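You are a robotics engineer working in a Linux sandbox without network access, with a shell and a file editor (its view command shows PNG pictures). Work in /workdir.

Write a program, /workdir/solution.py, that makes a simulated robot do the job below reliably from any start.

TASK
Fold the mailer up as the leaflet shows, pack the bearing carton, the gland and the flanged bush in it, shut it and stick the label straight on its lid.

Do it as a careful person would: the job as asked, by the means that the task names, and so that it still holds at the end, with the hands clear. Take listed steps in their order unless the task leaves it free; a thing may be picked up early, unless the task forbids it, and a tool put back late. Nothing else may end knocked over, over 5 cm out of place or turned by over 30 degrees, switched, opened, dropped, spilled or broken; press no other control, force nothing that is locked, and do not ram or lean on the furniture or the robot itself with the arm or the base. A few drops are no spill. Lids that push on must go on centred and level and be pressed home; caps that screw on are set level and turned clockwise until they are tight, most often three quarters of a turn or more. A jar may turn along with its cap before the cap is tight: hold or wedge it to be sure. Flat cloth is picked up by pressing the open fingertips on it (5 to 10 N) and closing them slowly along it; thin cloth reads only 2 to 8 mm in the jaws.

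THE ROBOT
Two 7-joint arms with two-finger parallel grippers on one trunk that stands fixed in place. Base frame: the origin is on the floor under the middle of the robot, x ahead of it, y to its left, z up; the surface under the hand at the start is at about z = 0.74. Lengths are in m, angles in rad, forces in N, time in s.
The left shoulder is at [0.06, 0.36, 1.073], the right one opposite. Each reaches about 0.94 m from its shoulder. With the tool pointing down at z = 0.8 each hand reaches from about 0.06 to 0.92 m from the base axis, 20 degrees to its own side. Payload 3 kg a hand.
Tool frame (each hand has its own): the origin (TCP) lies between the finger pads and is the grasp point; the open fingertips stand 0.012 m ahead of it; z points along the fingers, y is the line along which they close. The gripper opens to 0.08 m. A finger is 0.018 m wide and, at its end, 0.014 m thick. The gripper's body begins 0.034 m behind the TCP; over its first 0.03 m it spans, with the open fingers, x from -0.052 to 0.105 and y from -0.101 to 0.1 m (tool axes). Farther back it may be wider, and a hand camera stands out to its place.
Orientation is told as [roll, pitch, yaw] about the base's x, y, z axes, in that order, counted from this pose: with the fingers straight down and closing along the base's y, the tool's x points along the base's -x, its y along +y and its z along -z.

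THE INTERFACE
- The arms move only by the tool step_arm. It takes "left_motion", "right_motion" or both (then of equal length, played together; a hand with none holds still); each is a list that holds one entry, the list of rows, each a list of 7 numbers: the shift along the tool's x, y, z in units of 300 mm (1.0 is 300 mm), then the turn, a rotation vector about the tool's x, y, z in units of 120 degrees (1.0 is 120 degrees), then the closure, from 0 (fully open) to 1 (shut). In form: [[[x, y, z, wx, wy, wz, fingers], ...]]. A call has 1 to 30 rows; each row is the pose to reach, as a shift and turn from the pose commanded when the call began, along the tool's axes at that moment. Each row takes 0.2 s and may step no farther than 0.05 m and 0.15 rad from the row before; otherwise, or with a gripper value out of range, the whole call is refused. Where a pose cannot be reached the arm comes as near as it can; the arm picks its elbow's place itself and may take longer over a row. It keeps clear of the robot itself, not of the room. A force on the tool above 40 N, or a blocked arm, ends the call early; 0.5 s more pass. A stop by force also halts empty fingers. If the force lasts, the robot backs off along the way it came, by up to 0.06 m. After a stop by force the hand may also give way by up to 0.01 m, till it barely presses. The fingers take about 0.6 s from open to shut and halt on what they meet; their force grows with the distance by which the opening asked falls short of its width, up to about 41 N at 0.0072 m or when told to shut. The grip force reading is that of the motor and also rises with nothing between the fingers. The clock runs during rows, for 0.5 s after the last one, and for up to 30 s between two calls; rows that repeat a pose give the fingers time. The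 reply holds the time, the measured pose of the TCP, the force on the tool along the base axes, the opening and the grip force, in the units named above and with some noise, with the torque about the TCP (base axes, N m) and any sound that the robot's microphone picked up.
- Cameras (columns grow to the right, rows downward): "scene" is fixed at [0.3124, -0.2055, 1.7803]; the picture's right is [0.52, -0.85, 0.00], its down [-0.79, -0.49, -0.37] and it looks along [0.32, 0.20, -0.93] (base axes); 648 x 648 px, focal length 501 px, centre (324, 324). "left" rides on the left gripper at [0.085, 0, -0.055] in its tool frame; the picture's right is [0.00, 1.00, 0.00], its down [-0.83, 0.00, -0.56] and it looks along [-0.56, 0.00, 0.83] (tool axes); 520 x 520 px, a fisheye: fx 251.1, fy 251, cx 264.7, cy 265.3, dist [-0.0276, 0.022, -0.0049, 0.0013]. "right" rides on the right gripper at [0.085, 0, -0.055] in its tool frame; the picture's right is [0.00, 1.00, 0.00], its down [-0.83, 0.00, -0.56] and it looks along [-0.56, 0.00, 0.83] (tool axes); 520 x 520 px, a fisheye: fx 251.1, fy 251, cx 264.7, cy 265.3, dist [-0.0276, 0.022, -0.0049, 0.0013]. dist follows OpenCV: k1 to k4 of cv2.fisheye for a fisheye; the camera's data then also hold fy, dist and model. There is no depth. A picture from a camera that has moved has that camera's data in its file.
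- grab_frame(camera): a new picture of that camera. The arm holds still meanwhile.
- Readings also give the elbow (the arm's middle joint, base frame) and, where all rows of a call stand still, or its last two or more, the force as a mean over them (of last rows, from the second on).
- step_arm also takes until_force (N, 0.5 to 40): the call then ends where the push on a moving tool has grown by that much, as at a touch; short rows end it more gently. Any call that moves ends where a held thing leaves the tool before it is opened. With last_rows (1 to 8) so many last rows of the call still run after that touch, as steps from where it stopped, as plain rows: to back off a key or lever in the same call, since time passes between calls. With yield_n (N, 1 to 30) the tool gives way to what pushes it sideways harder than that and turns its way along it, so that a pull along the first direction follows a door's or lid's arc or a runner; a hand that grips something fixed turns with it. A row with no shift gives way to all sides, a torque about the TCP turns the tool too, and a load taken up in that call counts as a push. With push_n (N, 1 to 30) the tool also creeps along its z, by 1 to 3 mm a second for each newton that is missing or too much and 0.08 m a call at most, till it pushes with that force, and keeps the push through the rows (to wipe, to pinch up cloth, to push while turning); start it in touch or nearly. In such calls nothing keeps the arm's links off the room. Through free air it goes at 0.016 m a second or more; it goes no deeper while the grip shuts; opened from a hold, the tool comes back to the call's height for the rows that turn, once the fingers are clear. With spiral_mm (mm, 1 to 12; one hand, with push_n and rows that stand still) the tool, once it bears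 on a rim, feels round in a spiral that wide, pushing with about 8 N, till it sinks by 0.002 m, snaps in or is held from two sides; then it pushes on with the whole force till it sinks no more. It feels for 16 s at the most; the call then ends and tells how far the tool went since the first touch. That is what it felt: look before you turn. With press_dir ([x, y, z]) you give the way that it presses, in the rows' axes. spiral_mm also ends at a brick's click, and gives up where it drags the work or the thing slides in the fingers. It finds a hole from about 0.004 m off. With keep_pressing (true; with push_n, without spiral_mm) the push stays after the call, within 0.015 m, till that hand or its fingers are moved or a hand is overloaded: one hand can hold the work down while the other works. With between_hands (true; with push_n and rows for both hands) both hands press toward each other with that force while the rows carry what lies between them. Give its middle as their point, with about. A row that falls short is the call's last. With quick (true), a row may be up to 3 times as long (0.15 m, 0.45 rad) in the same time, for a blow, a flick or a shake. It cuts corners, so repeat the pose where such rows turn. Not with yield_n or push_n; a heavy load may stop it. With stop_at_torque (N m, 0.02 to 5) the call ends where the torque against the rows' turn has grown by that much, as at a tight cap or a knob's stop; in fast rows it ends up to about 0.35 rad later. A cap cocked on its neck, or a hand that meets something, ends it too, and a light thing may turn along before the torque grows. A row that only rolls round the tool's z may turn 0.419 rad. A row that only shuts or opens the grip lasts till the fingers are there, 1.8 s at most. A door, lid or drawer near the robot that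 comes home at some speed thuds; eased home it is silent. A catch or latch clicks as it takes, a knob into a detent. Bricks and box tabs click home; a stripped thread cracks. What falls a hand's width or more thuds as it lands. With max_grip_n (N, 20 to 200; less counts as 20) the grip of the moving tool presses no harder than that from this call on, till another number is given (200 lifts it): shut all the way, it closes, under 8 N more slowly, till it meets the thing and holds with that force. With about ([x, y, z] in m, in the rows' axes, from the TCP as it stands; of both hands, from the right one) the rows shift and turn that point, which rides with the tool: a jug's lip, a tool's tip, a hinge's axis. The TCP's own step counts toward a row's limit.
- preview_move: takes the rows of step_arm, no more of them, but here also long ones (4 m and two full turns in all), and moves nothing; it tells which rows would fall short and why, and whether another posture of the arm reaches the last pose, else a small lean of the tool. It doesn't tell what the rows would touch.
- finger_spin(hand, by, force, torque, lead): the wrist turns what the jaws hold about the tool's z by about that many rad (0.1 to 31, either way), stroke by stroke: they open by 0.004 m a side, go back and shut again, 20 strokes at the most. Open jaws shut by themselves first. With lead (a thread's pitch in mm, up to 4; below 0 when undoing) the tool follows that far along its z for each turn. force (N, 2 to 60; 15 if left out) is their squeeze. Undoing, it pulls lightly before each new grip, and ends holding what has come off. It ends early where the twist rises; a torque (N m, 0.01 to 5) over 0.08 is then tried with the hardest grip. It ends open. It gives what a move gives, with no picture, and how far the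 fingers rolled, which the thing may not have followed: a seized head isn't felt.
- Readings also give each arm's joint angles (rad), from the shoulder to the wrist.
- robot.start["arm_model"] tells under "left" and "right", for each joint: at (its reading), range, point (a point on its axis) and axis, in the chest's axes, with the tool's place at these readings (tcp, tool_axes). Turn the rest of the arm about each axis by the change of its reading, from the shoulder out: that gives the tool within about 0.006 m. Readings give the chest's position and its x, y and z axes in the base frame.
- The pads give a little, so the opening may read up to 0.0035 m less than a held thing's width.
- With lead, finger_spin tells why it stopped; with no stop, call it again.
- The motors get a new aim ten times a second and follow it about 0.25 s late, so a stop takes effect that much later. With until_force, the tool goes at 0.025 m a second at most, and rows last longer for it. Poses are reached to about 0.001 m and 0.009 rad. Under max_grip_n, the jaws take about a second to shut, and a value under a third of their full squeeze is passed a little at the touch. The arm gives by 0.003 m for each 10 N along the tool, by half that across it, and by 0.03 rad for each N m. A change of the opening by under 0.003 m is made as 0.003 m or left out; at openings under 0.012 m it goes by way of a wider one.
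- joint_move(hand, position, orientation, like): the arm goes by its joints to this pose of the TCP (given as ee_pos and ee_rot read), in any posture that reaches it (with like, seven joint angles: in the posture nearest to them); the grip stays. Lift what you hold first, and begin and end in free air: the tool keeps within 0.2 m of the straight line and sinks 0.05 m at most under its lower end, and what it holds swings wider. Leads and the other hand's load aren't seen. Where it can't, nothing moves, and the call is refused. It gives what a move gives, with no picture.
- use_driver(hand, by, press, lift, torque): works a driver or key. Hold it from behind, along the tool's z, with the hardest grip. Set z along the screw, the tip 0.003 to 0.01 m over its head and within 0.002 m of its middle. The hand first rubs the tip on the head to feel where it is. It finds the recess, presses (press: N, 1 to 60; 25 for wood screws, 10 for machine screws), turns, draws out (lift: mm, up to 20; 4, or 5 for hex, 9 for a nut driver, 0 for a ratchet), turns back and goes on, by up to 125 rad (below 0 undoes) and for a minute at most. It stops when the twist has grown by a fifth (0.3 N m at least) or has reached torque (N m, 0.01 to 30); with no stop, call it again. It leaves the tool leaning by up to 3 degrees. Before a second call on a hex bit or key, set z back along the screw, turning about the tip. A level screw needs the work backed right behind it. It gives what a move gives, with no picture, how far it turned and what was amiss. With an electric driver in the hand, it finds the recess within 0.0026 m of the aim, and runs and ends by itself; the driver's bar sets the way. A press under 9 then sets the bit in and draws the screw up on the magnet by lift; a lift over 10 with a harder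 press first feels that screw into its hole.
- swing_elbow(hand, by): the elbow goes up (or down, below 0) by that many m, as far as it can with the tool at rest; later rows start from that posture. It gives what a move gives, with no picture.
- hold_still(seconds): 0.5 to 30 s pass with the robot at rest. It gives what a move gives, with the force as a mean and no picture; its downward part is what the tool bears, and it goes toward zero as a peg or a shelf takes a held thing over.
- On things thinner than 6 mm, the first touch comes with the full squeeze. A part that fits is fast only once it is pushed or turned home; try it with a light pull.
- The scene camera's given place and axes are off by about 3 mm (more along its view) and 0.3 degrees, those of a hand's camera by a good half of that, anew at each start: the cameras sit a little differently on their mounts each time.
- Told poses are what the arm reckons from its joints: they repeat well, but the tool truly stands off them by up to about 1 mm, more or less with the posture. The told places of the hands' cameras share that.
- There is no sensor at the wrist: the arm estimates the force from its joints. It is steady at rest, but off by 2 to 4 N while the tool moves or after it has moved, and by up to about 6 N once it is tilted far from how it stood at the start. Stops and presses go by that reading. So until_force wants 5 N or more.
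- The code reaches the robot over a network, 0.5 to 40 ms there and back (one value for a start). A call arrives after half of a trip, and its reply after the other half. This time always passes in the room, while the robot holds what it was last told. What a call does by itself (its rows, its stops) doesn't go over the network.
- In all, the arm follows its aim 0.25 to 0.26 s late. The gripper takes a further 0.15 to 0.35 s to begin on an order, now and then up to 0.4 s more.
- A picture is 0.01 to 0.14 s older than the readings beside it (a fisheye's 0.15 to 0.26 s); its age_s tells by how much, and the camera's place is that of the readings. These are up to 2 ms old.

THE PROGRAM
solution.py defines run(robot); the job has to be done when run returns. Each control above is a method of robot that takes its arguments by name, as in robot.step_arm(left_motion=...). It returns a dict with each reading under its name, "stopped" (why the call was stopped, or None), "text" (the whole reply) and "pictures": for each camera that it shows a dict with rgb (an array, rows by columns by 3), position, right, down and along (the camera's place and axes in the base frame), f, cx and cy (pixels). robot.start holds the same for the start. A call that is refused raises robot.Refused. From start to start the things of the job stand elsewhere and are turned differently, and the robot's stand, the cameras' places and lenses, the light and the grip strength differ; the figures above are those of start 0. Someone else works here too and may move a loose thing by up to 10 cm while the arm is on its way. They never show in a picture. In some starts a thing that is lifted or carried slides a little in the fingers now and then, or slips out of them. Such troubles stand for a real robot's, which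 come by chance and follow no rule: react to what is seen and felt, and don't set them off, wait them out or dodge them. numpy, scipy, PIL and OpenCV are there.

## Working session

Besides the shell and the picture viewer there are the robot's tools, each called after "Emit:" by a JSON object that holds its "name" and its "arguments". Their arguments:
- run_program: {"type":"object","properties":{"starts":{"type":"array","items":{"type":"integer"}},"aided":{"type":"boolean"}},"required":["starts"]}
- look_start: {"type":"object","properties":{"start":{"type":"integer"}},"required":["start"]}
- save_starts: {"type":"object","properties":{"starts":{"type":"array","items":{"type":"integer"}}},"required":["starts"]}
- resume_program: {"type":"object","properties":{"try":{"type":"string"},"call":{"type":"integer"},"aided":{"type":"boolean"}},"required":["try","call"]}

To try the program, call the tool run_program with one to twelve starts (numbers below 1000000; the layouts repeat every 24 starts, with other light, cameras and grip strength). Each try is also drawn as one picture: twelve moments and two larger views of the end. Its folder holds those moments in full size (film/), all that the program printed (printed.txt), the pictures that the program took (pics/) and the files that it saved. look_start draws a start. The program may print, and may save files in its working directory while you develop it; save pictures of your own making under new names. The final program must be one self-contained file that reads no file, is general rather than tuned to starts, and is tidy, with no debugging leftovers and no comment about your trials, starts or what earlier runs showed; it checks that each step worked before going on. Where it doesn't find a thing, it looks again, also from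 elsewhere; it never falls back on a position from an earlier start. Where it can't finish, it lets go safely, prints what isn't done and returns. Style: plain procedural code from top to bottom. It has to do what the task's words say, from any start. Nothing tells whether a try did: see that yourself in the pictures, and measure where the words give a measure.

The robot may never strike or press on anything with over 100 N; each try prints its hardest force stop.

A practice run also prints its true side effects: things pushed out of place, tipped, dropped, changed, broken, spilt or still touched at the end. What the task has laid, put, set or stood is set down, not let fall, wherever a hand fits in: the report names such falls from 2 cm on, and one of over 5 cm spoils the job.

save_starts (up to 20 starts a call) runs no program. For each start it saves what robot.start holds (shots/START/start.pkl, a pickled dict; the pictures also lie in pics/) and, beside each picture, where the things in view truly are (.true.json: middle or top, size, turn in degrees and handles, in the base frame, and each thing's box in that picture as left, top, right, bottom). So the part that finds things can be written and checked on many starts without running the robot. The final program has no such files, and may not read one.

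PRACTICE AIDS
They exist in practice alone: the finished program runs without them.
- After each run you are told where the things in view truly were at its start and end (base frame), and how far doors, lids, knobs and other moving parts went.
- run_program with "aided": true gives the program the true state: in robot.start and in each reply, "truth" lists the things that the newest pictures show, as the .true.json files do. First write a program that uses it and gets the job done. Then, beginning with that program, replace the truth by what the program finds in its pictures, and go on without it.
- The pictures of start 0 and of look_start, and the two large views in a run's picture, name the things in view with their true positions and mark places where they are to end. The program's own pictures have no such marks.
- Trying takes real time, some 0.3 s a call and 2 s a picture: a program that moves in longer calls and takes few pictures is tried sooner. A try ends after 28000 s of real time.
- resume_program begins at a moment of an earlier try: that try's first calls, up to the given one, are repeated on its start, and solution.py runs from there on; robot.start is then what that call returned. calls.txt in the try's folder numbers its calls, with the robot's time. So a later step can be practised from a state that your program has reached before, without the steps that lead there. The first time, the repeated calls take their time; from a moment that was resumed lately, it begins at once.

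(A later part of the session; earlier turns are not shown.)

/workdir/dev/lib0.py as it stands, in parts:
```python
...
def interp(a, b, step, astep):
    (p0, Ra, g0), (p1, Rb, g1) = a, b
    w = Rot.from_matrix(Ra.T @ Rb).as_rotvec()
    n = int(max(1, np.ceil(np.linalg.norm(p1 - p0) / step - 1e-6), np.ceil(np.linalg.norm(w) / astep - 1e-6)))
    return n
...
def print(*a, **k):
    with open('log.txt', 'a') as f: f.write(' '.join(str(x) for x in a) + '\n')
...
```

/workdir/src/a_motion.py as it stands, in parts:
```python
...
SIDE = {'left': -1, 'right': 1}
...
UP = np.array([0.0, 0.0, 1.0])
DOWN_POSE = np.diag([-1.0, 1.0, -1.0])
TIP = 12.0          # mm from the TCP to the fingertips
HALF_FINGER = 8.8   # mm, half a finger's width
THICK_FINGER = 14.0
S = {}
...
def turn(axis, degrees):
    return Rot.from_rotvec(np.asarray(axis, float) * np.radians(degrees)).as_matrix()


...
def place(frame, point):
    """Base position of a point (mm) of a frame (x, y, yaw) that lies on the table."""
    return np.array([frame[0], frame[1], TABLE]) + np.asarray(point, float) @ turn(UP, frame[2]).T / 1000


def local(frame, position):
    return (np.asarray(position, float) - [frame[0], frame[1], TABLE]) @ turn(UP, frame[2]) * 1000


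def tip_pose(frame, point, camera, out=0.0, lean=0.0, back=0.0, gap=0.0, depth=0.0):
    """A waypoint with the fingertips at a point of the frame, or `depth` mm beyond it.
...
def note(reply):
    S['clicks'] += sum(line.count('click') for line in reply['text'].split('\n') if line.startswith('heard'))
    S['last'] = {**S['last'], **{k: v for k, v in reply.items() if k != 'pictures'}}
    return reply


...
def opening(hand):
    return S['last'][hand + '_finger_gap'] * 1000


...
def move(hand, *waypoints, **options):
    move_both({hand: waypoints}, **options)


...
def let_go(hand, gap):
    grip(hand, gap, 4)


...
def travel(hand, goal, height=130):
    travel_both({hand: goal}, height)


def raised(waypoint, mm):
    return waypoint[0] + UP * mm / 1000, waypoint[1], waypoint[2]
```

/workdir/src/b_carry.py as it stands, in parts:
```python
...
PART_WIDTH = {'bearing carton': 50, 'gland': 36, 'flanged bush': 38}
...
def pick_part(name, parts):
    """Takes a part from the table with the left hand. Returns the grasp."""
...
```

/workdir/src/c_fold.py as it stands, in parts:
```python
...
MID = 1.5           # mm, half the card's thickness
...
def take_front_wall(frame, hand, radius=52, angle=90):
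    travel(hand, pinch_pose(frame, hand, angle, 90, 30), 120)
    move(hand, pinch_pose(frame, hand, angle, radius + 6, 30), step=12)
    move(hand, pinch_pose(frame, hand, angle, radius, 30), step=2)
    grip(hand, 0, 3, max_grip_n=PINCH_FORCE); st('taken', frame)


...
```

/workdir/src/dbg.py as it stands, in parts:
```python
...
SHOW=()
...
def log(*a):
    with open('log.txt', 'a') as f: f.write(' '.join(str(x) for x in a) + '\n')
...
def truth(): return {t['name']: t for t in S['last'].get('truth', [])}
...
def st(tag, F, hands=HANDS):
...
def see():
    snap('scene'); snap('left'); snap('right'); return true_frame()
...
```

```bash
cd /workdir; cat src/c_fold.py; cat src/dbg.py; cat src/t1.py; cat dev/mk.sh dev/log.sh
```

```text
# ---------------------------------------------------------------- folding

WALL_HINGE, WALL_HEIGHT = 59.0, 64.5
EAR_HINGE, EAR_LENGTH = 94.9, 55.0
SIDE_HINGE = 98.3
MID = 1.5           # mm, half the card's thickness
PINCH_X, PINCH_ROLL = 76.0, 10.0
PINCH_FORCE = 32
LIFT_DEPTH = 17.0
CLAMP_RADIUS = 34.0


def outward(hand):
    return 90 - 90 * SIDE[hand]


def front_pose(frame, hand, point, tilt, roll, gap, offset=(0, 0, 0), twist=0.0):
    """A hand whose fingers close across the front wall: tilted toward the robot, and rolled to its own side.

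    The offset (mm: outward, toward the lid, along the fingers) names the place in the hand that lies at the point.
    """
    lean = turn(UP, frame[2] + twist) @ turn((1, 0, 0), tilt) @ turn((0, 1, 0), roll * SIDE[hand])
    return place(frame, point) - lean @ (np.multiply(offset, (SIDE[hand], 1, -1))) / 1000, lean @ turn(UP, outward(hand) + 180) @ DOWN_POSE, gap


def front_point(hand, angle, radius, outside=0.0):
    return (SIDE[hand] * PINCH_X, -WALL_HINGE - radius * cos(angle) - outside * sin(angle), MID + radius * sin(angle) - outside * cos(angle))


def pinch_pose(frame, hand, angle=90, radius=52, gap=0, roll=PINCH_ROLL):
    return front_pose(frame, hand, front_point(hand, angle, radius), 90 - angle, roll, gap)


def tipped(frame, holder, angle, waypoint):
    """A waypoint that goes along when the mailer is tipped about the floor's edge on the holding hand's side."""
    pivot = place(frame, (SIDE[holder] * SIDE_HINGE, 0, 0))
    tip = turn(heading(frame[2] + 90), SIDE[holder] * angle)
    return pivot + tip @ (waypoint[0] - pivot), tip @ waypoint[1], waypoint[2]


def floor_pose(frame, z):
    return tip_pose(frame, (-50, 20, z), 180, 180, 18, -HALF_FINGER)


def raise_front_wall(frame):
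    """The left hand holds the floor down. A right finger lifts the front wall where it overhangs the table, takes it and stands it upright."""
    def pushing(angle, tilt, beyond=-0.5, gap=80, back=0):
        return front_pose(frame, 'right', front_point('right', angle, WALL_HEIGHT + beyond, MID), tilt, 0, gap, (0, -gap / 2, TIP - LIFT_DEPTH + back))

    def pinching(angle):
        return pinch_pose(frame, 'right', angle, WALL_HEIGHT + TIP - LIFT_DEPTH, roll=0)
    travel_both({'left': floor_pose(frame, 18), 'right': pushing(0, 17, 5, back=38)}, 90)
    move_both({'left': [floor_pose(frame, 6)], 'right': [pushing(0, 17, 5, back=22)]}, step=6)
    move_both({'left': [floor_pose(frame, -3)], 'right': [pushing(0, 17, 5)]}, step=2.5); st('beside', frame)
    move('right', pushing(0, 17, -1), step=2); st('bite', frame)
    move('right', pushing(8, 24, -1), pushing(16, 32, -1), pushing(26, 40), step=4, swing=3); st('lifted', frame)
    move('right', *[pushing(angle, min(40, 90 - angle)) for angle in (34, 42, 50, 55)], step=6); st('pushed', frame)
    move('right', *[pushing(55, 35, gap=gap) for gap in (68, 56, 44, 32, 20, 8)], *[pinching(55)] * 3, max_grip_n=200); st('pinched', frame)
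    move('left', raised(S['aim']['left'], 90)); st('alone', frame)
    move('right', *[pinching(angle) for angle in (62, 70, 80, 90)], step=6); st('upright', frame)


def carry_by_wall(frame):
    move('right', pinch_pose(frame, 'right', radius=WALL_HEIGHT + TIP - LIFT_DEPTH + 0.5, roll=0), step=20); st('slid', frame)


def take_front_wall(frame, hand, radius=52, angle=90):
    travel(hand, pinch_pose(frame, hand, angle, 90, 30), 120)
    move(hand, pinch_pose(frame, hand, angle, radius + 6, 30), step=12)
    move(hand, pinch_pose(frame, hand, angle, radius, 30), step=2)
    grip(hand, 0, 3, max_grip_n=PINCH_FORCE); st('taken', frame)


def leave_front_wall(frame, hand):
    let_go(hand, 30)
    move(hand, pinch_pose(frame, hand, 90, 120, 30))


def fold_front_ear(frame, hand):
    """The shut fingers sweep the upright front wall's ear round, nearly onto the wall; it springs back to square."""
    side = SIDE[hand]

    def sweep(angle, z=40):
        ahead = MID + 9.3 * abs(sin(angle)) + 17 * abs(cos(angle))
        point = (side * (EAR_HINGE + 38 * cos(angle) + ahead * sin(angle)), -WALL_HINGE + 38 * sin(angle) - ahead * cos(angle), z)
        return tip_pose(frame, point, outward(hand), outward(hand), 20)
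    travel(hand, sweep(-15, 75), 100)
    move(hand, sweep(-15), *[sweep(angle) for angle in range(0, 166, 15)], sweep(172), sweep(176), sweep(176), step=14); st('swept', frame)
    move(hand, *[sweep(angle) for angle in (160, 140, 120, 100, 80)], sweep(80, 90), step=20); st('rest', frame)


def back_ear_pose(frame, hand, angle, lean, under=0.0, radius=EAR_LENGTH):
    """The shut fingers' inner side touches the flat back wall's ear at a radius, with the tips `under` mm beyond that."""
    reach = radius * cos(angle) + MID * sin(angle) - under * sin(lean)
    z = MID + radius * sin(angle) - MID * cos(angle) - under * cos(lean)
    return tip_pose(frame, (SIDE[hand] * (EAR_HINGE + reach), 84, z), outward(hand), outward(hand), lean, HALF_FINGER)


def fold_back_ear(frame, hand):
    """The other hand tips the blank so that the fingers get under the back ear, and they fold it right over."""
    holder = OTHER[hand]
    hold = S['aim'][holder]

    def ear(tip, *pose):
        return tipped(frame, holder, tip, back_ear_pose(frame, hand, *pose))
    travel(hand, ear(8, 0, 33, 0, EAR_LENGTH + 30), 100)
    move(holder, tipped(frame, holder, 8, hold), swing=3); st('tipped', frame)
    move(hand, ear(8, 0, 33, 17, EAR_LENGTH + 12), ear(8, 0, 33, 17, EAR_LENGTH + 1), step=8)
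    steps = [(8, 8, 33, 16), (8, 18, 33, 14), (8, 28, 33, 12), (6, 38, 31, 11), (3, 50, 28, 11), (0, 62, 20, 11)]
    move_both({hand: [ear(*step) for step in steps], holder: [tipped(frame, holder, step[0], hold) for step in steps]}, step=8); st('ear up', frame)
    over = [ear(0, angle, 0, 0, EAR_LENGTH - 11) for angle in (90, 105, 120, 135, 150, 162, 171, 176, 176)]
    move(hand, ear(0, 76, 10, 11), *over, step=12); st('over', frame)
    move(hand, *over[4::-1], ear(0, 80, 0, -30), step=20); st('rest', frame)


def raise_back_wall(frame, hand):
    """The hand takes the standing back ear and swings the back wall up by it. The blank gives a little under the pull."""
    def holding(angle, gap=0):
        hinge = WALL_HINGE - np.interp(angle, (0, 20, 68, 96), (0, 11, 13, 2))
        point = (SIDE[hand] * EAR_HINGE, hinge + 41 * cos(angle) - 47 * sin(angle), MID + 41 * sin(angle) + 47 * cos(angle))
        return tip_pose(frame, point, -90, -90, np.interp(angle, (68, 96), (-12, 15)), gap=gap, depth=TIP)
    move(OTHER[hand], pinch_pose(frame, OTHER[hand], 78, CLAMP_RADIUS), swing=4)
    travel(hand, raised(holding(0, 44), 35), 110)
    move(hand, holding(0, 44), step=12)
    grip(hand, 0, 3, max_grip_n=20); st('ear held', frame)
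    move(hand, *[holding(angle) for angle in (*range(4, 97, 4), 96, 92, 89)], step=6); st('back up' + walls(frame), frame)


def clamp_walls(frame, hand):
    """The hand that holds the front wall leans it in, so that its body presses the back ear down and keeps the back wall up."""
    move(hand, *[pinch_pose(frame, hand, angle, CLAMP_RADIUS) for angle in (88, 94.5)], raised(pinch_pose(frame, hand, 94.5, CLAMP_RADIUS), -5),
         step=2, swing=1.5); st('clamped' + walls(frame), frame)
    let_go(OTHER[hand], 30)
    move(OTHER[hand], raised(S['aim'][OTHER[hand]], 70)); st('off' + walls(frame), frame)


def side_point(outer, top, inner, radius):
    """A point (outward, up) on the underside of a side's inner wall, for the angles of the side's three creases."""
    angle = outer + top + inner
    return (SIDE_HINGE + 65 * cos(outer) + 6.7 * cos(outer + top) + radius * cos(angle) + MID * sin(angle),
            MID + 65 * sin(outer) + 6.7 * sin(outer + top) + radius * sin(angle) - MID * cos(angle))


def side_pose(frame, hand, point, lean, gap, back, depth=0.0):
    return tip_pose(frame, (SIDE[hand] * point[0], -5, point[1]), -90, outward(hand), lean, back, gap, depth)


def raise_side(frame, hand):
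    """The other hand tips the mailer so that a finger gets under the side, and it creases the outer wall upright."""
    holder = OTHER[hand]
    hold = S['aim'][holder]

    def pushing(tip, outer, flex, radius=61):
        lean = np.clip(72 - outer, -8, 38) + tip * 0.5
        return tipped(frame, holder, tip, side_pose(frame, hand, side_point(outer, flex, flex, radius), lean, 80, -40, 19))
    travel(hand, pushing(7, 0, 0, 85), 130)
    move(holder, tipped(frame, holder, 7, hold), swing=3); st('tipped', frame)
    move(hand, pushing(7, 0, 0, 63), step=8); st('under', frame)
    steps = [(7, 2, 2), (4, 6, 6), (0, 14, 8)]
    move_both({hand: [pushing(*step) for step in steps], holder: [tipped(frame, holder, step[0], hold) for step in steps]}, step=7); st('level', frame)
    move(hand, *[pushing(0, outer, 8) for outer in (22, 30, 40, 50, 60, 70, 77, 84)], step=11); st('raised', frame)
    move(hand, *[pushing(0, outer, 2) for outer in (70, 55, 40)], side_pose(frame, hand, (235, 160), 20, 80, -40), step=18); st('rest', frame)


def loosen_clamp(frame, hand):
    """The clamping fingers open a little, so that the front wall leans out of the way of the side's top."""
    move(hand, *[(*raised(S['aim'][hand], -2)[:2], 8)] * 4, step=2); st('loose' + walls(frame), frame)


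def rolling_pose(frame, hand, angle):
    """The inner finger's back, and then its pad, on the inner wall that has been rolled over by this angle in all."""
    top = min(angle - 98, 98)
    lean = np.interp(angle, (185, 245), (15, -4))
    point = side_point(90, top, angle - 90 - top, np.interp(angle, (110, 140, 205, 240), (40, 18, 18, 46)))
    gap = 40 if angle < 175 else (SIDE_HINGE + 2 - point[0] + max(0, (point[1] - 66) * sin(lean))) / cos(lean)
    return side_pose(frame, hand, point, lean, gap, gap / 2 + (THICK_FINGER if angle < 180 - lean else 0))


def squeezing_pose(frame, hand, inner, z, gap=None):
    """The inner fingertip low on the inner wall, the outer finger's root on the outer wall's top."""
    width = max(11, (SIDE_HINGE + MID - inner) * cos(7) + (67 - z) * sin(7))
    return side_pose(frame, hand, (inner, z), -7, width if gap is None else gap, width / 2)


def roll_side(frame, hand):
    """The fingers roll the inner wall over the ears, draw its tabs to their slots, and the palm presses them in till they click."""
    def upright(outer):
        return raised(side_pose(frame, hand, side_point(outer, 4, 4, 61), 15, 40, 20 + THICK_FINGER), -20)

    def palm(z):
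        return side_pose(frame, hand, (95.5, z - TIP), 0, 24, 0)
    move(hand, *[side_pose(frame, hand, (215, z), 20, 40, 20 + THICK_FINGER) for z in (140, 80)])
    move(hand, *[upright(outer) for outer in (45, 55, 65, 75, 85, 90)], step=12); st('up', frame)
    move(hand, *[rolling_pose(frame, hand, angle) for angle in (110, 125, 140, 160, 170)], step=8); st('a170' + tab(hand) + walls(frame), frame)
    way = [rolling_pose(frame, hand, angle) for angle in (180, 190, 200, 215, 230, 240, 247)]
    for _ in range(4):
        drawing = [(79, 22), (82, 22), (85, 22.5), (88, 23), (91, 23), (92, 23, 8), (92, 23, 5), (92, 23, 0), (92, 23, 0)]
        move(hand, *way, *[squeezing_pose(frame, hand, *at) for at in drawing], step=7, max_grip_n=40); st('closed' + tab(hand) + walls(frame), frame)
        move(hand, *[squeezing_pose(frame, hand, 92, z, 0) for z in (23, 23, 15, 15, 15, 22.5)], step=2, max_grip_n=20); st('pushed' + tab(hand) + walls(frame), frame)
        move(hand, *[palm(z) for z in (35, 35, 35, 35, 27.5, 27.5, 38)], step=2); st('palm' + tab(hand) + walls(frame), frame)
        if clicks():
            move(hand, raised(S['aim'][hand], 80)); st('off', frame)
            return
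        way = []
    raise Trouble('the tabs of the %s side did not click' % hand)
import pickle
SHOW=()
from PIL import Image
def log(*a):
    with open('log.txt', 'a') as f: f.write(' '.join(str(x) for x in a) + '\n')
def report(stop, reply, options):
    if 'until_force' not in options or 'limit' in stop or 'reach' in stop:
        log('STOP', stop[:90], [l[40:200] for l in reply['text'].split('\n') if 'out of reach' in l], [reply[h+'_joint angles'] for h in HANDS])
def snap(cam, name=None):
    if cam != 'scene': note(S['robot'].hold_still(seconds=0.5))
    pic = note(S['robot'].grab_frame(camera=cam))['pictures'][cam]
    if name:
        pickle.dump((pic, S['last']), open(name + '.pkl', 'wb')); Image.fromarray(pic['rgb']).save(name + '.png')
    return pic
def truth(): return {t['name']: t for t in S['last'].get('truth', [])}
def tangles(): return {n[7:]: t['now'] for n, t in truth().items() if 'now' in t}
PAN = {'front wall': (None, (0, -59), (-1, 0), (0, -91.3)), 'back wall': (None, (0, 59), (1, 0), (0, 91.6)),
       'lid': ('back wall', (0, 124.1), (1, 0), (0, 181.4)), 'tuck flap': ('lid', (0, 238.7), (1, 0), (0, 267.7))}
for s_, n_ in ((1, 'right'), (-1, 'left')):
    PAN[n_ + ' outer wall'] = (None, (s_ * 98.3, 0), (0, -s_), (s_ * 131, 0))
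    PAN[n_ + ' wall top'] = (n_ + ' outer wall', (s_ * 163.3, 0), (0, -s_), (s_ * 166.8, 0))
    PAN[n_ + ' inner wall'] = (n_ + ' wall top', (s_ * 170, 0), (0, -s_), (s_ * 202.2, 0))
    PAN[n_ + ' front ear'] = ('front wall', (s_ * 94.9, -92.2), (0, -s_), (s_ * 121.3, -90.1))
    PAN[n_ + ' back ear'] = ('back wall', (s_ * 94.9, 92.3), (0, -s_), (s_ * 121.3, 90.2))
    PAN[n_ + ' lid wing'] = ('lid', (s_ * 86.9, 179.9), (0, -s_), (s_ * 111, 182.1))
def fkp(name, A, pt):
    pt = np.array(pt, float)
    while name:
        par, pv, ax, _ = PAN[name]; pv = np.array([*pv, 1.5])
        pt = pv + turn([*ax, 0.0], A[name]) @ (pt - pv); name = par
    return pt
def true_frame():
    Tt = truth(); A = tangles(); a = []; b = []
    if 'mailer' in Tt: a.append([0, 0, 1.5]); b.append(Tt['mailer']['centre'])
    for n in A:
        for key, pt, nm in (('pivot', PAN[n][1], PAN[n][0]), ('centre', PAN[n][3], n)):
            try: a.append(fkp(nm, A, [*pt, 1.5])); b.append(Tt['mailer ' + n][key])
            except KeyError: pass
    if not a: return None
    a = np.array(a)[:, :2] / 1000; b = np.array(b)[:, :2]; am = a.mean(0); bm = b.mean(0); a -= am; b = b - bm
    y = np.degrees(np.arctan2((a[:, 0] * b[:, 1] - a[:, 1] * b[:, 0]).sum(), (a * b).sum())) if np.abs(a).max() > 0.04 else Tt['mailer']['yaw']
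    return (*(bm - turn(UP, y)[:2, :2] @ am), y)
def short(n): return {'lid': 'lid', 'tuck flap': 'tuck'}.get(n) or ''.join(w[0] for w in n.split())
def st(tag, F, hands=HANDS):
    out = [tag, 't%.1f' % S['last']['time']]
    for h in hands:
        out.append('%s(%.1f %.1f %.1f) F(%.0f %.0f %.0f) g%.1f' % (h[0].upper(), *local(F, measured(h)[0]), *(force(h) @ turn(UP, F[2])), opening(h)))
    G = true_frame()
    if G: out.append('M(%.1f %.1f %.1f)' % (*local(F, [*G[:2], 0])[:2], wrap(G[2] - F[2])))
    m = truth().get('mailer')
    if m and m['tilt']: out.append('tilt%d' % m['tilt'])
    out.append(' '.join('%s=%.0f' % (short(n), a) for n, a in sorted(tangles().items()) if abs(a) >= 1.5 and (short(n) in SHOW or not SHOW)))
    out += [l[:50] for l in S['last']['text'].split('\n') if 'click' in l or 'thud' in l or 'crack' in l]
    log(*out); remember()
def remember():
    with open('aims.pkl', 'ab') as f: pickle.dump((S['last']['time'], np.r_[measured('left')[0], measured('right')[0]], S['aim']), f)
def recall():
    import glob
    now = np.r_[measured('left')[0], measured('right')[0]]
    for path in sorted(glob.glob('/workdir/runs/*/aims.pkl'))[::-1]:
        f = open(path, 'rb')
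        while True:
            try: t, p, aim = pickle.load(f)
            except EOFError: break
            if abs(t - S['last']['time']) < 0.35 and np.abs(p - now).max() < 0.001: S['aim'] = aim; return
    log('NO AIM FOUND')
def run(robot):
    begin(robot)
    if S['last']['time'] > 1: recall()
    try: main()
    except Trouble as e: log('TROUBLE', e); snap('scene', 'trouble')
def hz():
    t=truth().get('mailer front wall')
    return t and round((t['handles'][0][2] if 'handles' in t else t['centre'][2])*1000-741.5,1)
def see():
    snap('scene'); snap('left'); snap('right'); return true_frame()
def tab(n='left'):
    A=tangles(); 
    try:
        b,t,i=A[n+' outer wall'],A[n+' wall top'],A[n+' inner wall']; a=b+t+i
        return ' [%.1f %.1f %.1f tabX %.1f z %.1f]'%(b,t,i,98.3+65*cos(b)+6.7*cos(b+t)+66*cos(a),1.5+65*sin(b)+6.7*sin(b+t)+66*sin(a))
    except KeyError: return ''
def tilt_of(F,h):
    R=turn(UP,F[2]).T@measured(h)[1]
    return -np.degrees(np.arctan2(R[1,2],-R[2,2]))
def walls(F):
    A=tangles(); T=truth(); bw=A.get('back wall')
    if bw is None:
        for n in ('left','right'):
            e=T.get('mailer %s back ear'%n)
            if e: a=np.array(e['axis'])*np.sign(e['axis'][2])@turn(UP,F[2]); bw=np.degrees(np.arctan2(a[2],a[1]))
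    return ' fw %.1f bw %.1f'%(A.get('front wall',0),bw or 0)
def main():
    global SHOW; SHOW=('lbe','lfe','rbe','rfe')
    F=see()
    take_front_wall(F,'right',CLAMP_RADIUS); leave_front_wall(F,'left'); F=see(); st('seen',F)
    fold_front_ear(F,'left')
    fold_back_ear(F,'left'); F=see(); st('seen',F)
    raise_back_wall(F,'left')
    clamp_walls(F,'right'); F=see(); st('seen'+walls(F),F)
    raise_side(F,'left'); loosen_clamp(F,'right'); F=see(); st('seen'+walls(F),F)
    roll_side(F,'left'); F=see(); st('seen'+walls(F),F)
    take_front_wall(F,'left',45,87.5); leave_front_wall(F,'right'); F=see(); st('seen'+walls(F),F)
    raise_side(F,'right'); F=see(); st('seen'+walls(F),F)
    roll_side(F,'right'); leave_front_wall(F,'left'); F=see(); st('seen'+walls(F),F)
#!/bin/bash
cd /workdir; cat "$@" > solution.py; python3 -m py_compile solution.py
#!/bin/bash
cd /workdir; date; for d in $(ls -d runs/* | tail -${1:-1}); do echo $d; python3 - $d ${2:-210} <<'PY'
import sys,re,os
d=sys.argv[1]; w=int(sys.argv[2])
calls=[(float(l.split()[1]),int(l.split()[0])) for l in open(d+'/calls.txt') if l[:1].isdigit() and 'grab' not in l]
if os.path.exists(d+'/log.txt'):
  for l in open(d+'/log.txt'):
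    m=re.search(r' t(\d+\.?\d*) ',l)
    if m and calls:
        t=float(m[1]); c=min(calls,key=lambda c:(abs(c[0]-t),-c[1]))[1]; l=l.replace(m[0],' #%d '%c)
    print(l.rstrip()[:w])
PY
done
```

```bash
cd /workdir; cat src/b_carry.py; cat dev/kin.py; cat dev/k1.py; cat dev/cam.py
```

```text
# ---------------------------------------------------------------- the flat blank and its surroundings

HALF_OUTLINE = [(0, -123.5), (95, -123.5), (126, -120), (150, -105), (150, -58.5), (163, -58.5), (236, -51.5), (236, 51.5), (163, 58.5),
                (150, 58.5), (150, 105), (126, 120), (112, 138), (143, 175), (143, 211), (87, 232), (82, 280), (65, 296.5), (0, 296.5)]
TURN_POINT = np.array([0.0, 55.0, 0.0])     # middle of the smallest circle round the blank
CORNER = np.array([150.2, 58.5, 0.0])       # the inside corners between the ears and the side walls
TRUNK_EDGE = 0.17
PART_RADIUS = {'bearing carton': 36, 'gland': 21, 'flanged bush': 19}
PART_WIDTH = {'bearing carton': 50, 'gland': 36, 'flanged bush': 38}
PART_PERIOD = {'bearing carton': 90, 'gland': 60, 'flanged bush': 30}
GRASP_HEIGHT = 7.0


def dense(polygon, spacing):
    corners = np.asarray(polygon, float)
    return np.vstack([np.linspace(a, b, max(1, int(np.ceil(np.linalg.norm(b - a) / spacing))), endpoint=False)
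                      for a, b in zip(corners, np.roll(corners, -1, axis=0))])


def blank_outline():
    rim = dense(HALF_OUTLINE + [(-x, y) for x, y in HALF_OUTLINE[-2:0:-1]], 25)
    return np.column_stack([rim, np.zeros(len(rim))])


def distance_to_block(block, positions):
    """Distance (mm, below 0 inside) from positions to a block on the table: a frame and its two half sizes."""
    beyond = np.abs(local(block[:3], positions)[..., :2]) - block[3:]
    return np.linalg.norm(np.maximum(beyond, 0), axis=-1) + np.minimum(beyond.max(axis=-1), 0)


def free_room(scene, positions):
    return min(distance_to_block(scene[name], positions).min() for name in ('feeder', 'leaflet'))


def work_frame(scene):
    """Where the blank is folded: front wall toward the robot, clear of the leaflet, with room for a hand beside the feeder."""
    outline = blank_outline()
    hand_room = np.array([(x, y, 0) for x in (260, 310, 350) for y in range(-140, 141, 35)])
    spots = [(x, y, -90.0) for x in np.arange(0.34, 0.72, 0.01) for y in np.arange(0.0, 0.24, 0.01)]

    def cost(spot):
        tight = max(0, 20 - free_room(scene, place(spot, np.vstack([outline, hand_room]))))
        overhang = max(0, scene['edge'] + 0.135 - spot[0]) * 1000
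        return 20 * tight + 5 * overhang + 1000 * abs(spot[0] - 0.52) + 700 * spot[1]
    return min(spots, key=cost)


def frames_between(a, b):
    """Frames from a (left out) to b, in short steps, turning about the blank's middle."""
    p, q = place(a, TURN_POINT), place(b, TURN_POINT)
    count = int(max(1, np.ceil(np.linalg.norm(q - p) / 0.015), np.ceil(abs(b[2] - a[2]) / 4)))
    return [about_middle(p + t * (q - p), a[2] + t * (b[2] - a[2])) for t in np.arange(1, count + 1) / count]


def about_middle(middle, yaw):
    return (*(middle[:2] - (turn(UP, yaw) @ TURN_POINT)[:2] / 1000), yaw)


def plan_slide(scene, start, goal):
    """The blank's way to the goal: slide, turn and slide, by the turning place that keeps best clear."""
    outline = blank_outline()
    goal = (goal[0], goal[1], start[2] + wrap(goal[2] - start[2]))
    middle = place(goal, TURN_POINT)

    def room(frame):
        rim = place(frame, outline)
        return min(free_room(scene, rim), 1000 * (rim[:, 0].min() - TRUNK_EDGE), 1000 * (place(frame, TURN_POINT)[0] - scene['edge']) - 60)
    ways = []
    for dx in (0, -0.02, 0.02, -0.04, -0.07, -0.1):
        for dy in (0, -0.03, -0.06):
            for share in (0, 0.3):
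                spot = middle + [dx, dy, 0]
                stops = [start, about_middle(spot, start[2] + share * (goal[2] - start[2])), about_middle(spot, goal[2]), goal]
                way = [frame for a, b in zip(stops, stops[1:]) for frame in frames_between(a, b)]
                wanted = np.minimum(18, room(start) + 3 * np.arange(len(way)))
                ways.append((np.maximum(0, wanted - [room(frame) for frame in way]).sum() + 0.1 * len(way), way))
    return min(ways, key=lambda entry: entry[0])[1]


def corner_pose(frame, corner, camera, play_mm, z):
    """The shut fingertips in an inside corner of the blank."""
    half = (HALF_FINGER, THICK_FINGER) if camera % 180 == 0 else (THICK_FINGER, HALF_FINGER)
    point = (CORNER + [half[0] + play_mm, half[1] + play_mm, 0]) * [*corner, 0] + UP * z
    return tip_pose(frame, point, camera)


def corner_reach(scene, hand, way, corner, camera):
    """For how many frames of the way a hand can stay in that corner."""
    body = np.array([(x, y, 0) for x in (-0.025, 0.025) for y in (-0.101, 0, 0.101)] + [(0.108, 0, 0), (-0.055, 0, 0)])
    first = None
    for count, frame in enumerate(way):
        position, rotation, _ = corner_pose(frame, corner, camera, 4, 0)
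        first = yaw_of(hand, position, rotation) - frame[2] if first is None else first
        twist = first + frame[2] - yaw_middle(hand, position)
        across = (position - place(frame, (0, 0, 0)))[1] * -SIDE[hand]
        if abs(twist) > 145 or across < 0.02 or not 0.31 < from_shoulder(hand, position)[0] < 0.86 or free_room(scene, position + body @ rotation.T) < 8:
            return count
    return len(way)


def slide_stroke(scene, way):
    """Takes the blank along as much of the way as one hold in two opposite corners allows."""
    holds = []
    for corner in ((1, 1), (1, -1), (-1, 1), (-1, -1)):
        hold = {}
        for hand in HANDS:
            own = tuple(SIDE[hand] * c for c in corner)
            count, _, camera = max((corner_reach(scene, hand, way, own, camera), -abs(wrap(way[0][2] + camera - 180)), camera)
                                   for camera in (0, 90, 180, 270))
            hold[hand] = (count, own, camera)
        holds.append((min(entry[0] for entry in hold.values()), hold))
    count, hold = max(holds, key=lambda entry: entry[0])
    if count < 2:
        raise Trouble('no room for the hands to slide the mailer')

    def poses(hand, frames, play_mm, z):
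        return [corner_pose(frame, *hold[hand][1:], play_mm, z) for frame in frames]
    travel_both({hand: poses(hand, way[:1], 9, 12)[0] for hand in HANDS})
    move_both({hand: poses(hand, way[:1], 9, 4) + poses(hand, way[:1], 9, 0.3) for hand in HANDS}, step=3)
    if all(measured(hand)[0][2] - S['aim'][hand][0][2] < 0.002 for hand in HANDS):
        move_both({hand: poses(hand, way[:1], 1, 0.3) for hand in HANDS}, step=3); st('caged', way[0])
        move_both({hand: poses(hand, way[1:count], 1, 0.3) for hand in HANDS}, step=16, swing=4.5); st('slid %d/%d' % (count, len(way)), way[count - 1])
        move_both({hand: poses(hand, way[count - 1:count], 6, 0.3) for hand in HANDS}, step=3)
    move_both({hand: [raised(S['aim'][hand], 90)] for hand in HANDS})


# ---------------------------------------------------------------- the parts

def part_pose(position, z, grasp, gap):
    camera, lean = grasp
    return tip_pose((position[0], position[1], 0), (0, 0, z), camera, camera + 180, lean, gap=gap)


def choose_grasp(name, parts):
    """The heading of the hand's camera, and the lean that a part near the left shoulder calls for."""
    part = parts[name]
    reach, azimuth = from_shoulder('left', part)

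    def lean(camera):
        return max(0, 0.335 - reach) / 0.0036 / max(0.1, cos(camera - azimuth - 180))

    def cost(camera):
        fingers = [part[:2] + heading(camera + side)[:2] * 0.048 for side in (90, -90)]
        near = min([1000 * np.linalg.norm(finger - other[:2]) - PART_RADIUS[key]
                    for finger in fingers for key, other in parts.items() if key != name] + [16])
        return abs(wrap(camera - azimuth - 180)) / 20 + max(0, lean(camera) - 30) - near
    camera = min((part[2] + turns for turns in range(0, 360, PART_PERIOD[name])), key=cost)
    return camera, min(38, lean(camera))


def pick_part(name, parts):
    """Takes a part from the table with the left hand. Returns the grasp."""
    grasp = choose_grasp(name, parts)
    travel('left', part_pose(parts[name], 30, grasp, 80), 90)
    move('left', part_pose(parts[name], GRASP_HEIGHT, grasp, 80), step=8)
    grip('left', 0, 3, max_grip_n=20)
    if not 15 < opening('left') < PART_WIDTH[name] + 8:
        raise Trouble('the %s is not in the fingers' % name)
    return grasp


def parking_spot(scene, way, name, parts):
    """None if the part is out of the blank's way and in easy reach, else the nearest free spot that is."""
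    cage = [(x, y, 0) for x in (-180, 180) for y in (-90, 90)]
    finger = [(-270, y, 0) for y in (-30, 0, 30)]
    swept = np.vstack([place(frame, np.vstack([blank_outline(), cage])) for frame in way] + [place(way[-1], finger)])[:, :2]

    def clear(spot, margin):
        return (spot[1] > way[-1][1] + 0.2 and from_shoulder('left', spot)[0] > 0.31 + margin / 1000
                and 1000 * np.linalg.norm(swept - spot, axis=1).min() > PART_RADIUS[name] + margin)
    here = parts[name][:2]
    if clear(here, 25):
        return None
    spots = [np.array([x, y]) for x in np.arange(scene['edge'] + 0.06, 0.8, 0.02) for y in np.arange(0.2, scene['end'] - 0.05, 0.02)]
    spots = [spot for spot in spots if clear(spot, 40) and distance_to_block(scene['leaflet'], np.array([*spot, TABLE])) > 130
             and all(np.linalg.norm(spot - other[:2]) > 0.1 for key, other in parts.items() if key != name)]
    if not spots:
        raise Trouble('no free spot for the %s' % name)
    return min(spots, key=lambda spot: np.linalg.norm(spot - here))


def park_part(name, parts, spot):
    grasp = pick_part(name, parts)
    travel('left', part_pose(spot, GRASP_HEIGHT + 6, grasp, 0), 42)
    move('left', part_pose(spot, GRASP_HEIGHT + 0.3, grasp, 0), step=3)
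    let_go('left', PART_WIDTH[name] + 24)
    move('left', raised(S['aim']['left'], 45))
import numpy as np, pickle
from scipy.spatial.transform import Rotation as Rot
ST=pickle.load(open('/workdir/shots/4/start.pkl','rb'))
CH=np.array([0,0,1.073])
def rodr(a,t):
    K=np.array([[0,-a[2],a[1]],[a[2],0,-a[0]],[-a[1],a[0],0]]); return np.eye(3)+np.sin(t)*K+(1-np.cos(t))*K@K
class Arm:
    def __init__(s,h):
        m=ST['arm_model'][h]; s.h=h; s.q0=np.array(m['at']); s.lim=np.array(m['range']); s.P=np.array(m['point'])+CH; s.A=np.array(m['axis']); s.A/=np.linalg.norm(s.A,axis=1)[:,None]
        s.t=np.array(m['tcp'])+CH; s.R=Rot.from_matrix(np.array(m['tool_axes']).T).as_matrix()
        s.home=np.array([0,0,0,2.1,0,1.0,0])
    def fk(s,q):
        R=np.eye(3); t=np.zeros(3); P=[];A=[];F=[]
        for i in range(7):
            P.append(R@s.P[i]+t); A.append(R@s.A[i]); Q=rodr(s.A[i],q[i]-s.q0[i]); t=t+R@(s.P[i]-Q@s.P[i]); R=R@Q
        return R@s.t+t,R@s.R,np.array(P),np.array(A)
    def ik(s,p,R,q,n=40,null=0.0):
        q=np.array(q,float)
        for it in range(n):
            t,Rt,P,A=s.fk(q); e=np.r_[p-t,0.3*Rot.from_matrix(R@Rt.T).as_rotvec()]
            if np.linalg.norm(e)<2e-4 and (it>8 or not null): break
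            J=np.vstack([np.cross(A,t-P).T,0.3*A.T])
            u=(q-s.lim.mean(1))/(np.ptp(s.lim,axis=1)/2); w=1/(1+20*np.clip(np.abs(u)-0.85,0,1)**2/0.0225)
            Jp=(J*w).T@np.linalg.inv((J*w)@J.T+1e-5*np.eye(6)); dq=Jp@e
            if null: dq+=(np.eye(7)-Jp@J)@(-null*u**3*w)
            m=np.abs(dq).max(); q=np.clip(q+dq*min(1,0.3/max(m,1e-9)),s.lim[:,0],s.lim[:,1])
        t,Rt,P,A=s.fk(q)
        return q,np.linalg.norm(p-t)+0.3*Rot.from_matrix(R@Rt.T).magnitude()
    def margin(s,q): return np.minimum(q-s.lim[:,0],s.lim[:,1]-q)
    def balls(s,q,gap=0.08):
        t,R,P,A=s.fk(q); B=[]
        def seg(a,b,r,n): B.extend([(*(a+(b-a)*k/(n-1)),r) for k in range(n)])
        seg(P[0]-[0,0,0.3],P[0],0.075,4); seg(P[0],P[2],0.065,5); seg(P[3]-A[3]*0.05,P[3]+A[3]*0.05,0.06,2)
        w=P[4]; f=A[4]*np.sign(A[4]@(P[4]-P[3])); e=w-f*0.384
        seg(e,w-f*0.2,0.062,4); sgn=1
        seg(w-f*0.2+A[5]*0.04*sgn,w+A[5]*0.08*sgn,0.05,4); seg(w-A[5]*0.02,w,0.055,2)
        z=R[:,2]; seg(t-z*0.245,t-z*0.13,0.048,3)
        return np.array(B)
ARM={h:Arm(h) for h in ('left','right')}
def look_R(z,xh):
    z=np.array(z,float); z/=np.linalg.norm(z); x=np.array(xh,float); x-=z*(x@z); x/=np.linalg.norm(x); return np.column_stack([x,np.cross(z,x),z])
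def best(h,p,R):
    a=ARM[h]; out=(-9,None)
    for q7 in (-2.5,-0.8,1.0):
        q,e=a.ik(np.array(p),R,[0.3,0.3,0,2.1,0,0.8,q7],60,0.3)
        if e<2e-3 and a.margin(q).min()>out[0]: out=(a.margin(q).min(),q)
    return out
import sys; sys.path.insert(0,'/workdir/dev')
from kin import *
exec(open('/workdir/src/a_motion.py').read()+open('/workdir/src/b_carry.py').read()+open('/workdir/src/c_fold.py').read())
def plain(h,p,R):
    a=ARM[h]; out=[]
    for q7 in (-2.5,-0.8,1.0):
        q,e=a.ik(np.array(p),R,[0.3,0.3,0,2.1,0,0.8,q7],60,0.0)
        if e<2e-3: out.append((a.margin(q).min(),q))
    return max(out,key=lambda t:t[0]) if out else (-9,None)
for edge in (0.195,0.24,0.3,0.45):
  for y in (0.09,0.14):
    F=(edge+0.1235-(0.006 if edge<0.22 else 0.018),y,-90)
    for roll in (0,-10):
        o=[]
        for ang,tilt,depth in ((0,14,8),(15,28,12),(34,40,22),(50,40,22),(60,30,22)):
            p,R,g=front_pose(F,'right',front_point('right',ang,WALL_HEIGHT,MID),tilt,roll,80,(0,-40,TIP-depth))
            m,q=best('right',p,R); o.append('%.2f(%d)'%(m,np.argmin(ARM['right'].margin(q))+1) if q is not None else 'X')
        p,R,g=floor_pose(F,0); m,q=best('left',p,R)
        print(edge,y,roll,o,'L %.2f'%m)
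import numpy as np, cv2, pickle
def project(pic, P):
    P=np.asarray(P,float); d=P-np.asarray(pic['position'])
    x=d@np.asarray(pic['right']); y=d@np.asarray(pic['down']); z=d@np.asarray(pic['along'])
    if pic.get('model')=='fisheye':
        r=np.hypot(x,y); th=np.arctan2(r,z); k=pic['dist']; t2=th*th
        td=th*(1+t2*(k[0]+t2*(k[1]+t2*(k[2]+t2*k[3])))); s=td/np.maximum(r,1e-9)
        return np.stack([pic['f']*x*s+pic['cx'],pic['fy']*y*s+pic['cy']],-1)
    z=np.maximum(z,1e-6)
    return np.stack([pic['f']*x/z+pic['cx'],pic['f']*y/z+pic['cy']],-1)
def ortho(pic,o,ex,ey,xr,yr,res,off=0.0):
    xs=np.arange(xr[0],xr[1],res); ys=np.arange(yr[1],yr[0],-res)
    X,Y=np.meshgrid(xs,ys); P=np.asarray(o)+X[...,None]*np.asarray(ex)+Y[...,None]*np.asarray(ey)
    uv=project(pic,P).astype(np.float32)+off
    return cv2.remap(pic['rgb'],uv[...,0],uv[...,1],cv2.INTER_CUBIC)
def grid(im,xr,yr,res,step=0.01):
    im=im.copy(); ov=im.copy()
    for x in np.arange(np.ceil(xr[0]/step),xr[1]/step):
        c=int(round((x*step-xr[0])/res)); cv2.line(ov,(c,0),(c,im.shape[0]),(255,255,0) if x%5==0 else (255,255,255),1)
        if x%5==0: cv2.putText(im,'%d'%round(x*step*1000),(c+2,12),0,0.45,(0,0,0),1)
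    for y in np.arange(np.ceil(yr[0]/step),yr[1]/step):
        c=int(round((yr[1]-y*step)/res)); cv2.line(ov,(0,c),(im.shape[1],c),(255,255,0) if y%5==0 else (255,255,255),1)
        if y%5==0: cv2.putText(im,'%d'%round(y*step*1000),(2,c-2),0,0.45,(0,0,0),1)
    return cv2.addWeighted(im,0.75,ov,0.25,0)
```

```bash
cd /workdir; ls runs/080_start4 runs/080_start4/film | head -40; ls runs | tail -3; tail -5 runs/080_start4/calls.txt; ls start0 start0/pics shots/4 shots/4/pics
```

```text
runs/080_start4:
aims.pkl
calls.txt
film
film.png
log.txt
pics
printed.txt
solution.py

runs/080_start4/film:
00_120s.png
01_129s.png
02_142s.png
03_152s.png
04_168s.png
05_182s.png
06_198s.png
07_219s.png
08_232s.png
09_248s.png
10_264s.png
11_276s.png
078_start4
079_start4
080_start4
182 274.3 s grab_frame
183 275.3 s hold_still
184 275.3 s grab_frame
185 276.3 s hold_still
186 276.3 s grab_frame
shots/4:
pics
start.pkl

shots/4/pics:
000_left.json
000_left.png
000_left.true.json
000_right.json
000_right.png
000_right.true.json
000_scene.json
000_scene.png
000_scene.true.json

start0:
pics

start0/pics:
000_left.json
000_left.png
000_right.json
000_right.png
000_scene.json
000_scene.png
```

View /workdir/runs/080_start4/film.png

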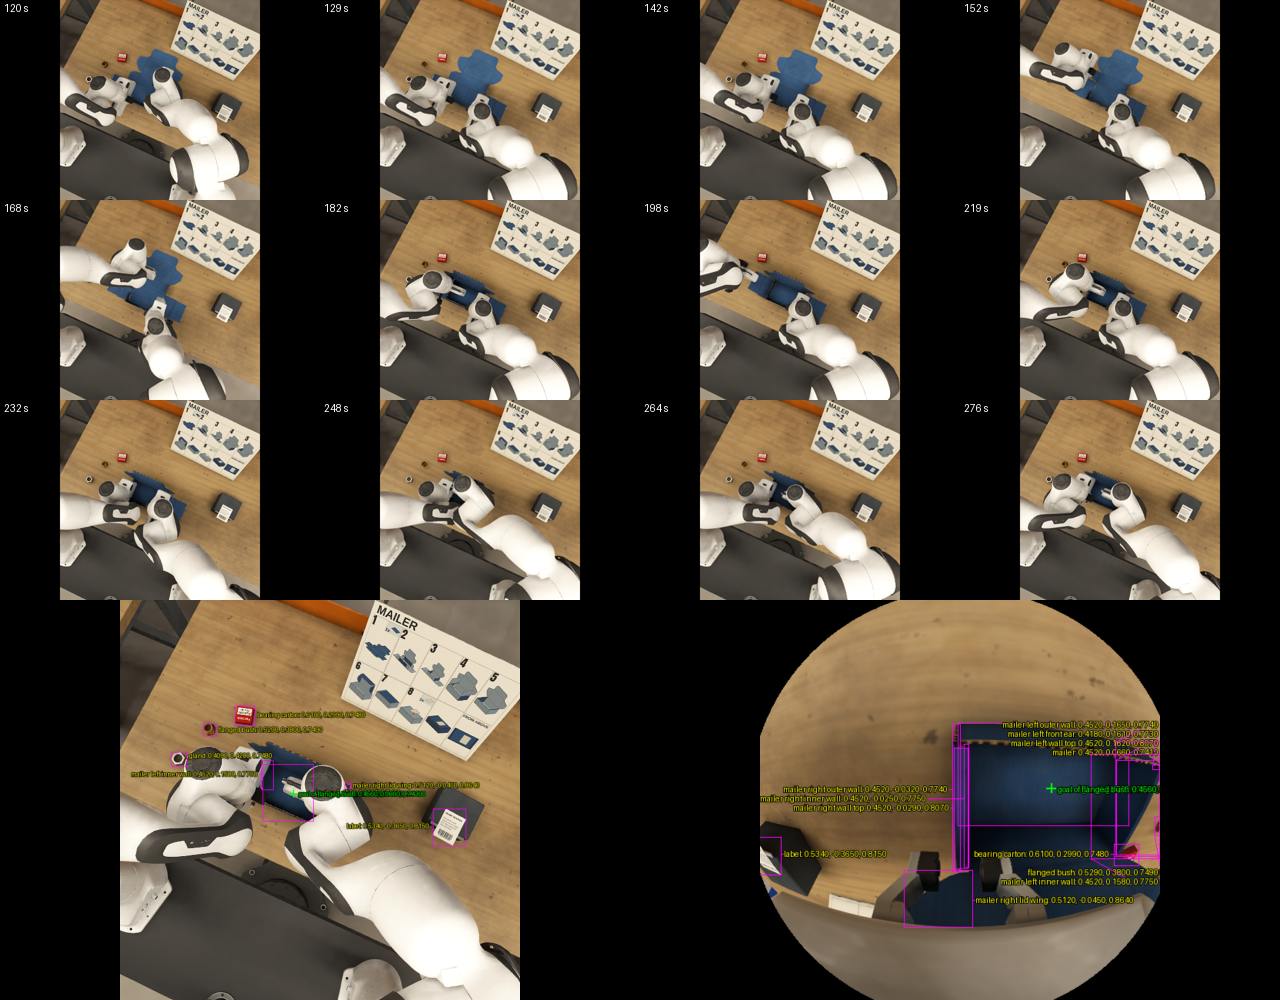

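View /workdir/start0/pics/000_scene.png

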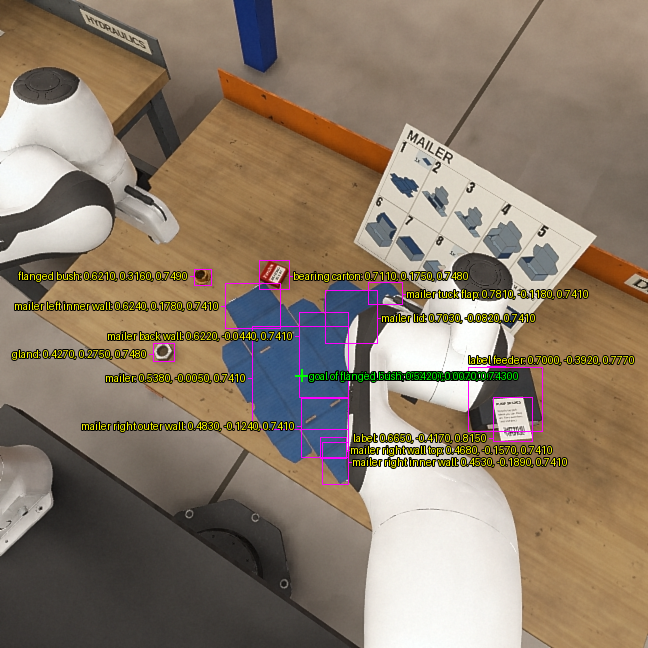

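```bash
cd /workdir; cat > src/d_lid.py <<'EOF'


# ---------------------------------------------------------------- packing

PACKING = {'gland': (-50, -20, 12, 15), 'flanged bush': (50, -20, 12, 15), 'bearing carton': (0, -2, 0, 24)}


def packing_pose(frame, name, above=0.0, gap=0.0):
    x, y, lean, z = PACKING[name]
    return tip_pose(frame, (x, y, z + above), -90, 180 if x > 0 else 0, lean, gap=gap)


def pack_part(frame, name, parts):
    pick_part(name, parts)
    travel('left', packing_pose(frame, name, 70), 115)
    move('left', packing_pose(frame, name, 8), step=16)
    move('left', packing_pose(frame, name), step=3); st('down', frame)
    let_go('left', opening('left') + 8); st('open', frame)
    move('left', raised(S['aim']['left'], 80))


# ---------------------------------------------------------------- the lid

LID_HINGE = np.array([0.0, 59.0, 66.6])
LID_LENGTH, TUCK_LENGTH, WING_HINGE = 114.6, 58.0, 87.0


def touching(frame, point, normal, rotation, gap=0.0):
    """The shut fingertips, turned as given in the frame, against a face with that outward normal."""
    ahead = HALF_FINGER * abs(normal @ rotation[:, 0]) + THICK_FINGER * abs(normal @ rotation[:, 1])
    return place(frame, point + normal * ahead - rotation[:, 2] * TIP), turn(UP, frame[2]) @ rotation, gap


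def wing_pose(frame, hand, angle, z=126, beyond=0.0):
    side = SIDE[hand]
    swing = turn(UP, -side * angle)
    lean = turn((1, 0, 0), np.interp(angle, (60, 160), (15, 44)))
    rotation = turn(UP, side * max(0, 90 - angle)) @ turn((0, 1, 0), side * 25) @ lean @ turn(UP, 90) @ DOWN_POSE
    point = (side * WING_HINGE, LID_HINGE[1] + beyond, z) + swing @ (side * 44, MID, 0)
    return touching(frame, point, swing @ (0, 1, 0), rotation)


def fold_wing(frame, hand):
    travel(hand, wing_pose(frame, hand, -20, 190), 200)
    move(hand, wing_pose(frame, hand, -20), step=25); st('behind', frame)
    move(hand, *[wing_pose(frame, hand, angle) for angle in (0, 15, 30, 45)], step=12); st('45', frame)
    move(hand, *[wing_pose(frame, hand, angle) for angle in (60, 75, 90)], step=12); st('90', frame)
    move(hand, *[wing_pose(frame, hand, angle) for angle in (105, 120, 135)], step=12); st('135', frame)
    move(hand, *[wing_pose(frame, hand, angle) for angle in (150, 165, 176)], step=12); st('176', frame)
    for beyond in (6, 12, 18):
        move(hand, wing_pose(frame, hand, 176, beyond=beyond), step=4); st('+%d' % beyond, frame)
    move(hand, *[wing_pose(frame, hand, angle) for angle in (165, 140, 120, 100, 80, 60)], step=20); st('rest', frame)
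EOF
cat > src/t3.py <<'EOF'
def parts_now():
    T=truth(); return {n:(*T[n]['centre'][:2],T[n]['yaw']) for n in PART_WIDTH if n in T}
def where(F):
    T=truth(); log('parts',[(n,np.round(local(F,T[n]['centre'])),T[n].get('tilt')) for n in PART_WIDTH if n in T])
def main():
    global SHOW; SHOW=('lid','tuck','llw','rlw')
    F=see(); P=parts_now(); log(P)
    travel('right',tip_pose(F,(260,-40,200),0),200)
    for n in PACKING:
        pack_part(F,n,P); del P[n]
    F=see(); where(F); st('seen',F)
    take_front_wall(F,'left',50,88.5)
    fold_wing(F,'right')
    note(S['robot'].hold_still(seconds=10)); see(); st('later',F)
EOF
python3 - <<'EOF'
import json
t=json.load(open('/workdir/shots/4/pics/000_scene.true.json'))
print([x for x in (t if isinstance(t,list) else t.get('things',t)) if x['name'] in('gland','bearing carton','mailer lid','mailer')])
EOF
dev/mk.sh src/a_motion.py src/b_carry.py src/c_fold.py src/d_lid.py src/dbg.py src/t3.py
```

```text
[{'name': 'mailer', 'centre': [0.451, -0.084, 0.741], 'size': [0.196, 0.118, 0.003], 'yaw': -91.0, 'tilt': 0, 'foot_top_z': [0.74, 0.743], 'box': [293, 296, 420, 403]}, {'name': 'bearing carton', 'centre': [0.571, 0.138, 0.748], 'size': [0.05, 0.05, 0.017], 'yaw': 106.0, 'tilt': 0, 'foot_top_z': [0.74, 0.757], 'box': [256, 224, 288, 256]}, {'name': 'gland', 'centre': [0.397, 0.25, 0.748], 'size': [0.036, 0.042, 0.016], 'yaw': 152.0, 'tilt': 0, 'foot_top_z': [0.74, 0.756], 'box': [163, 290, 188, 312]}]
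```

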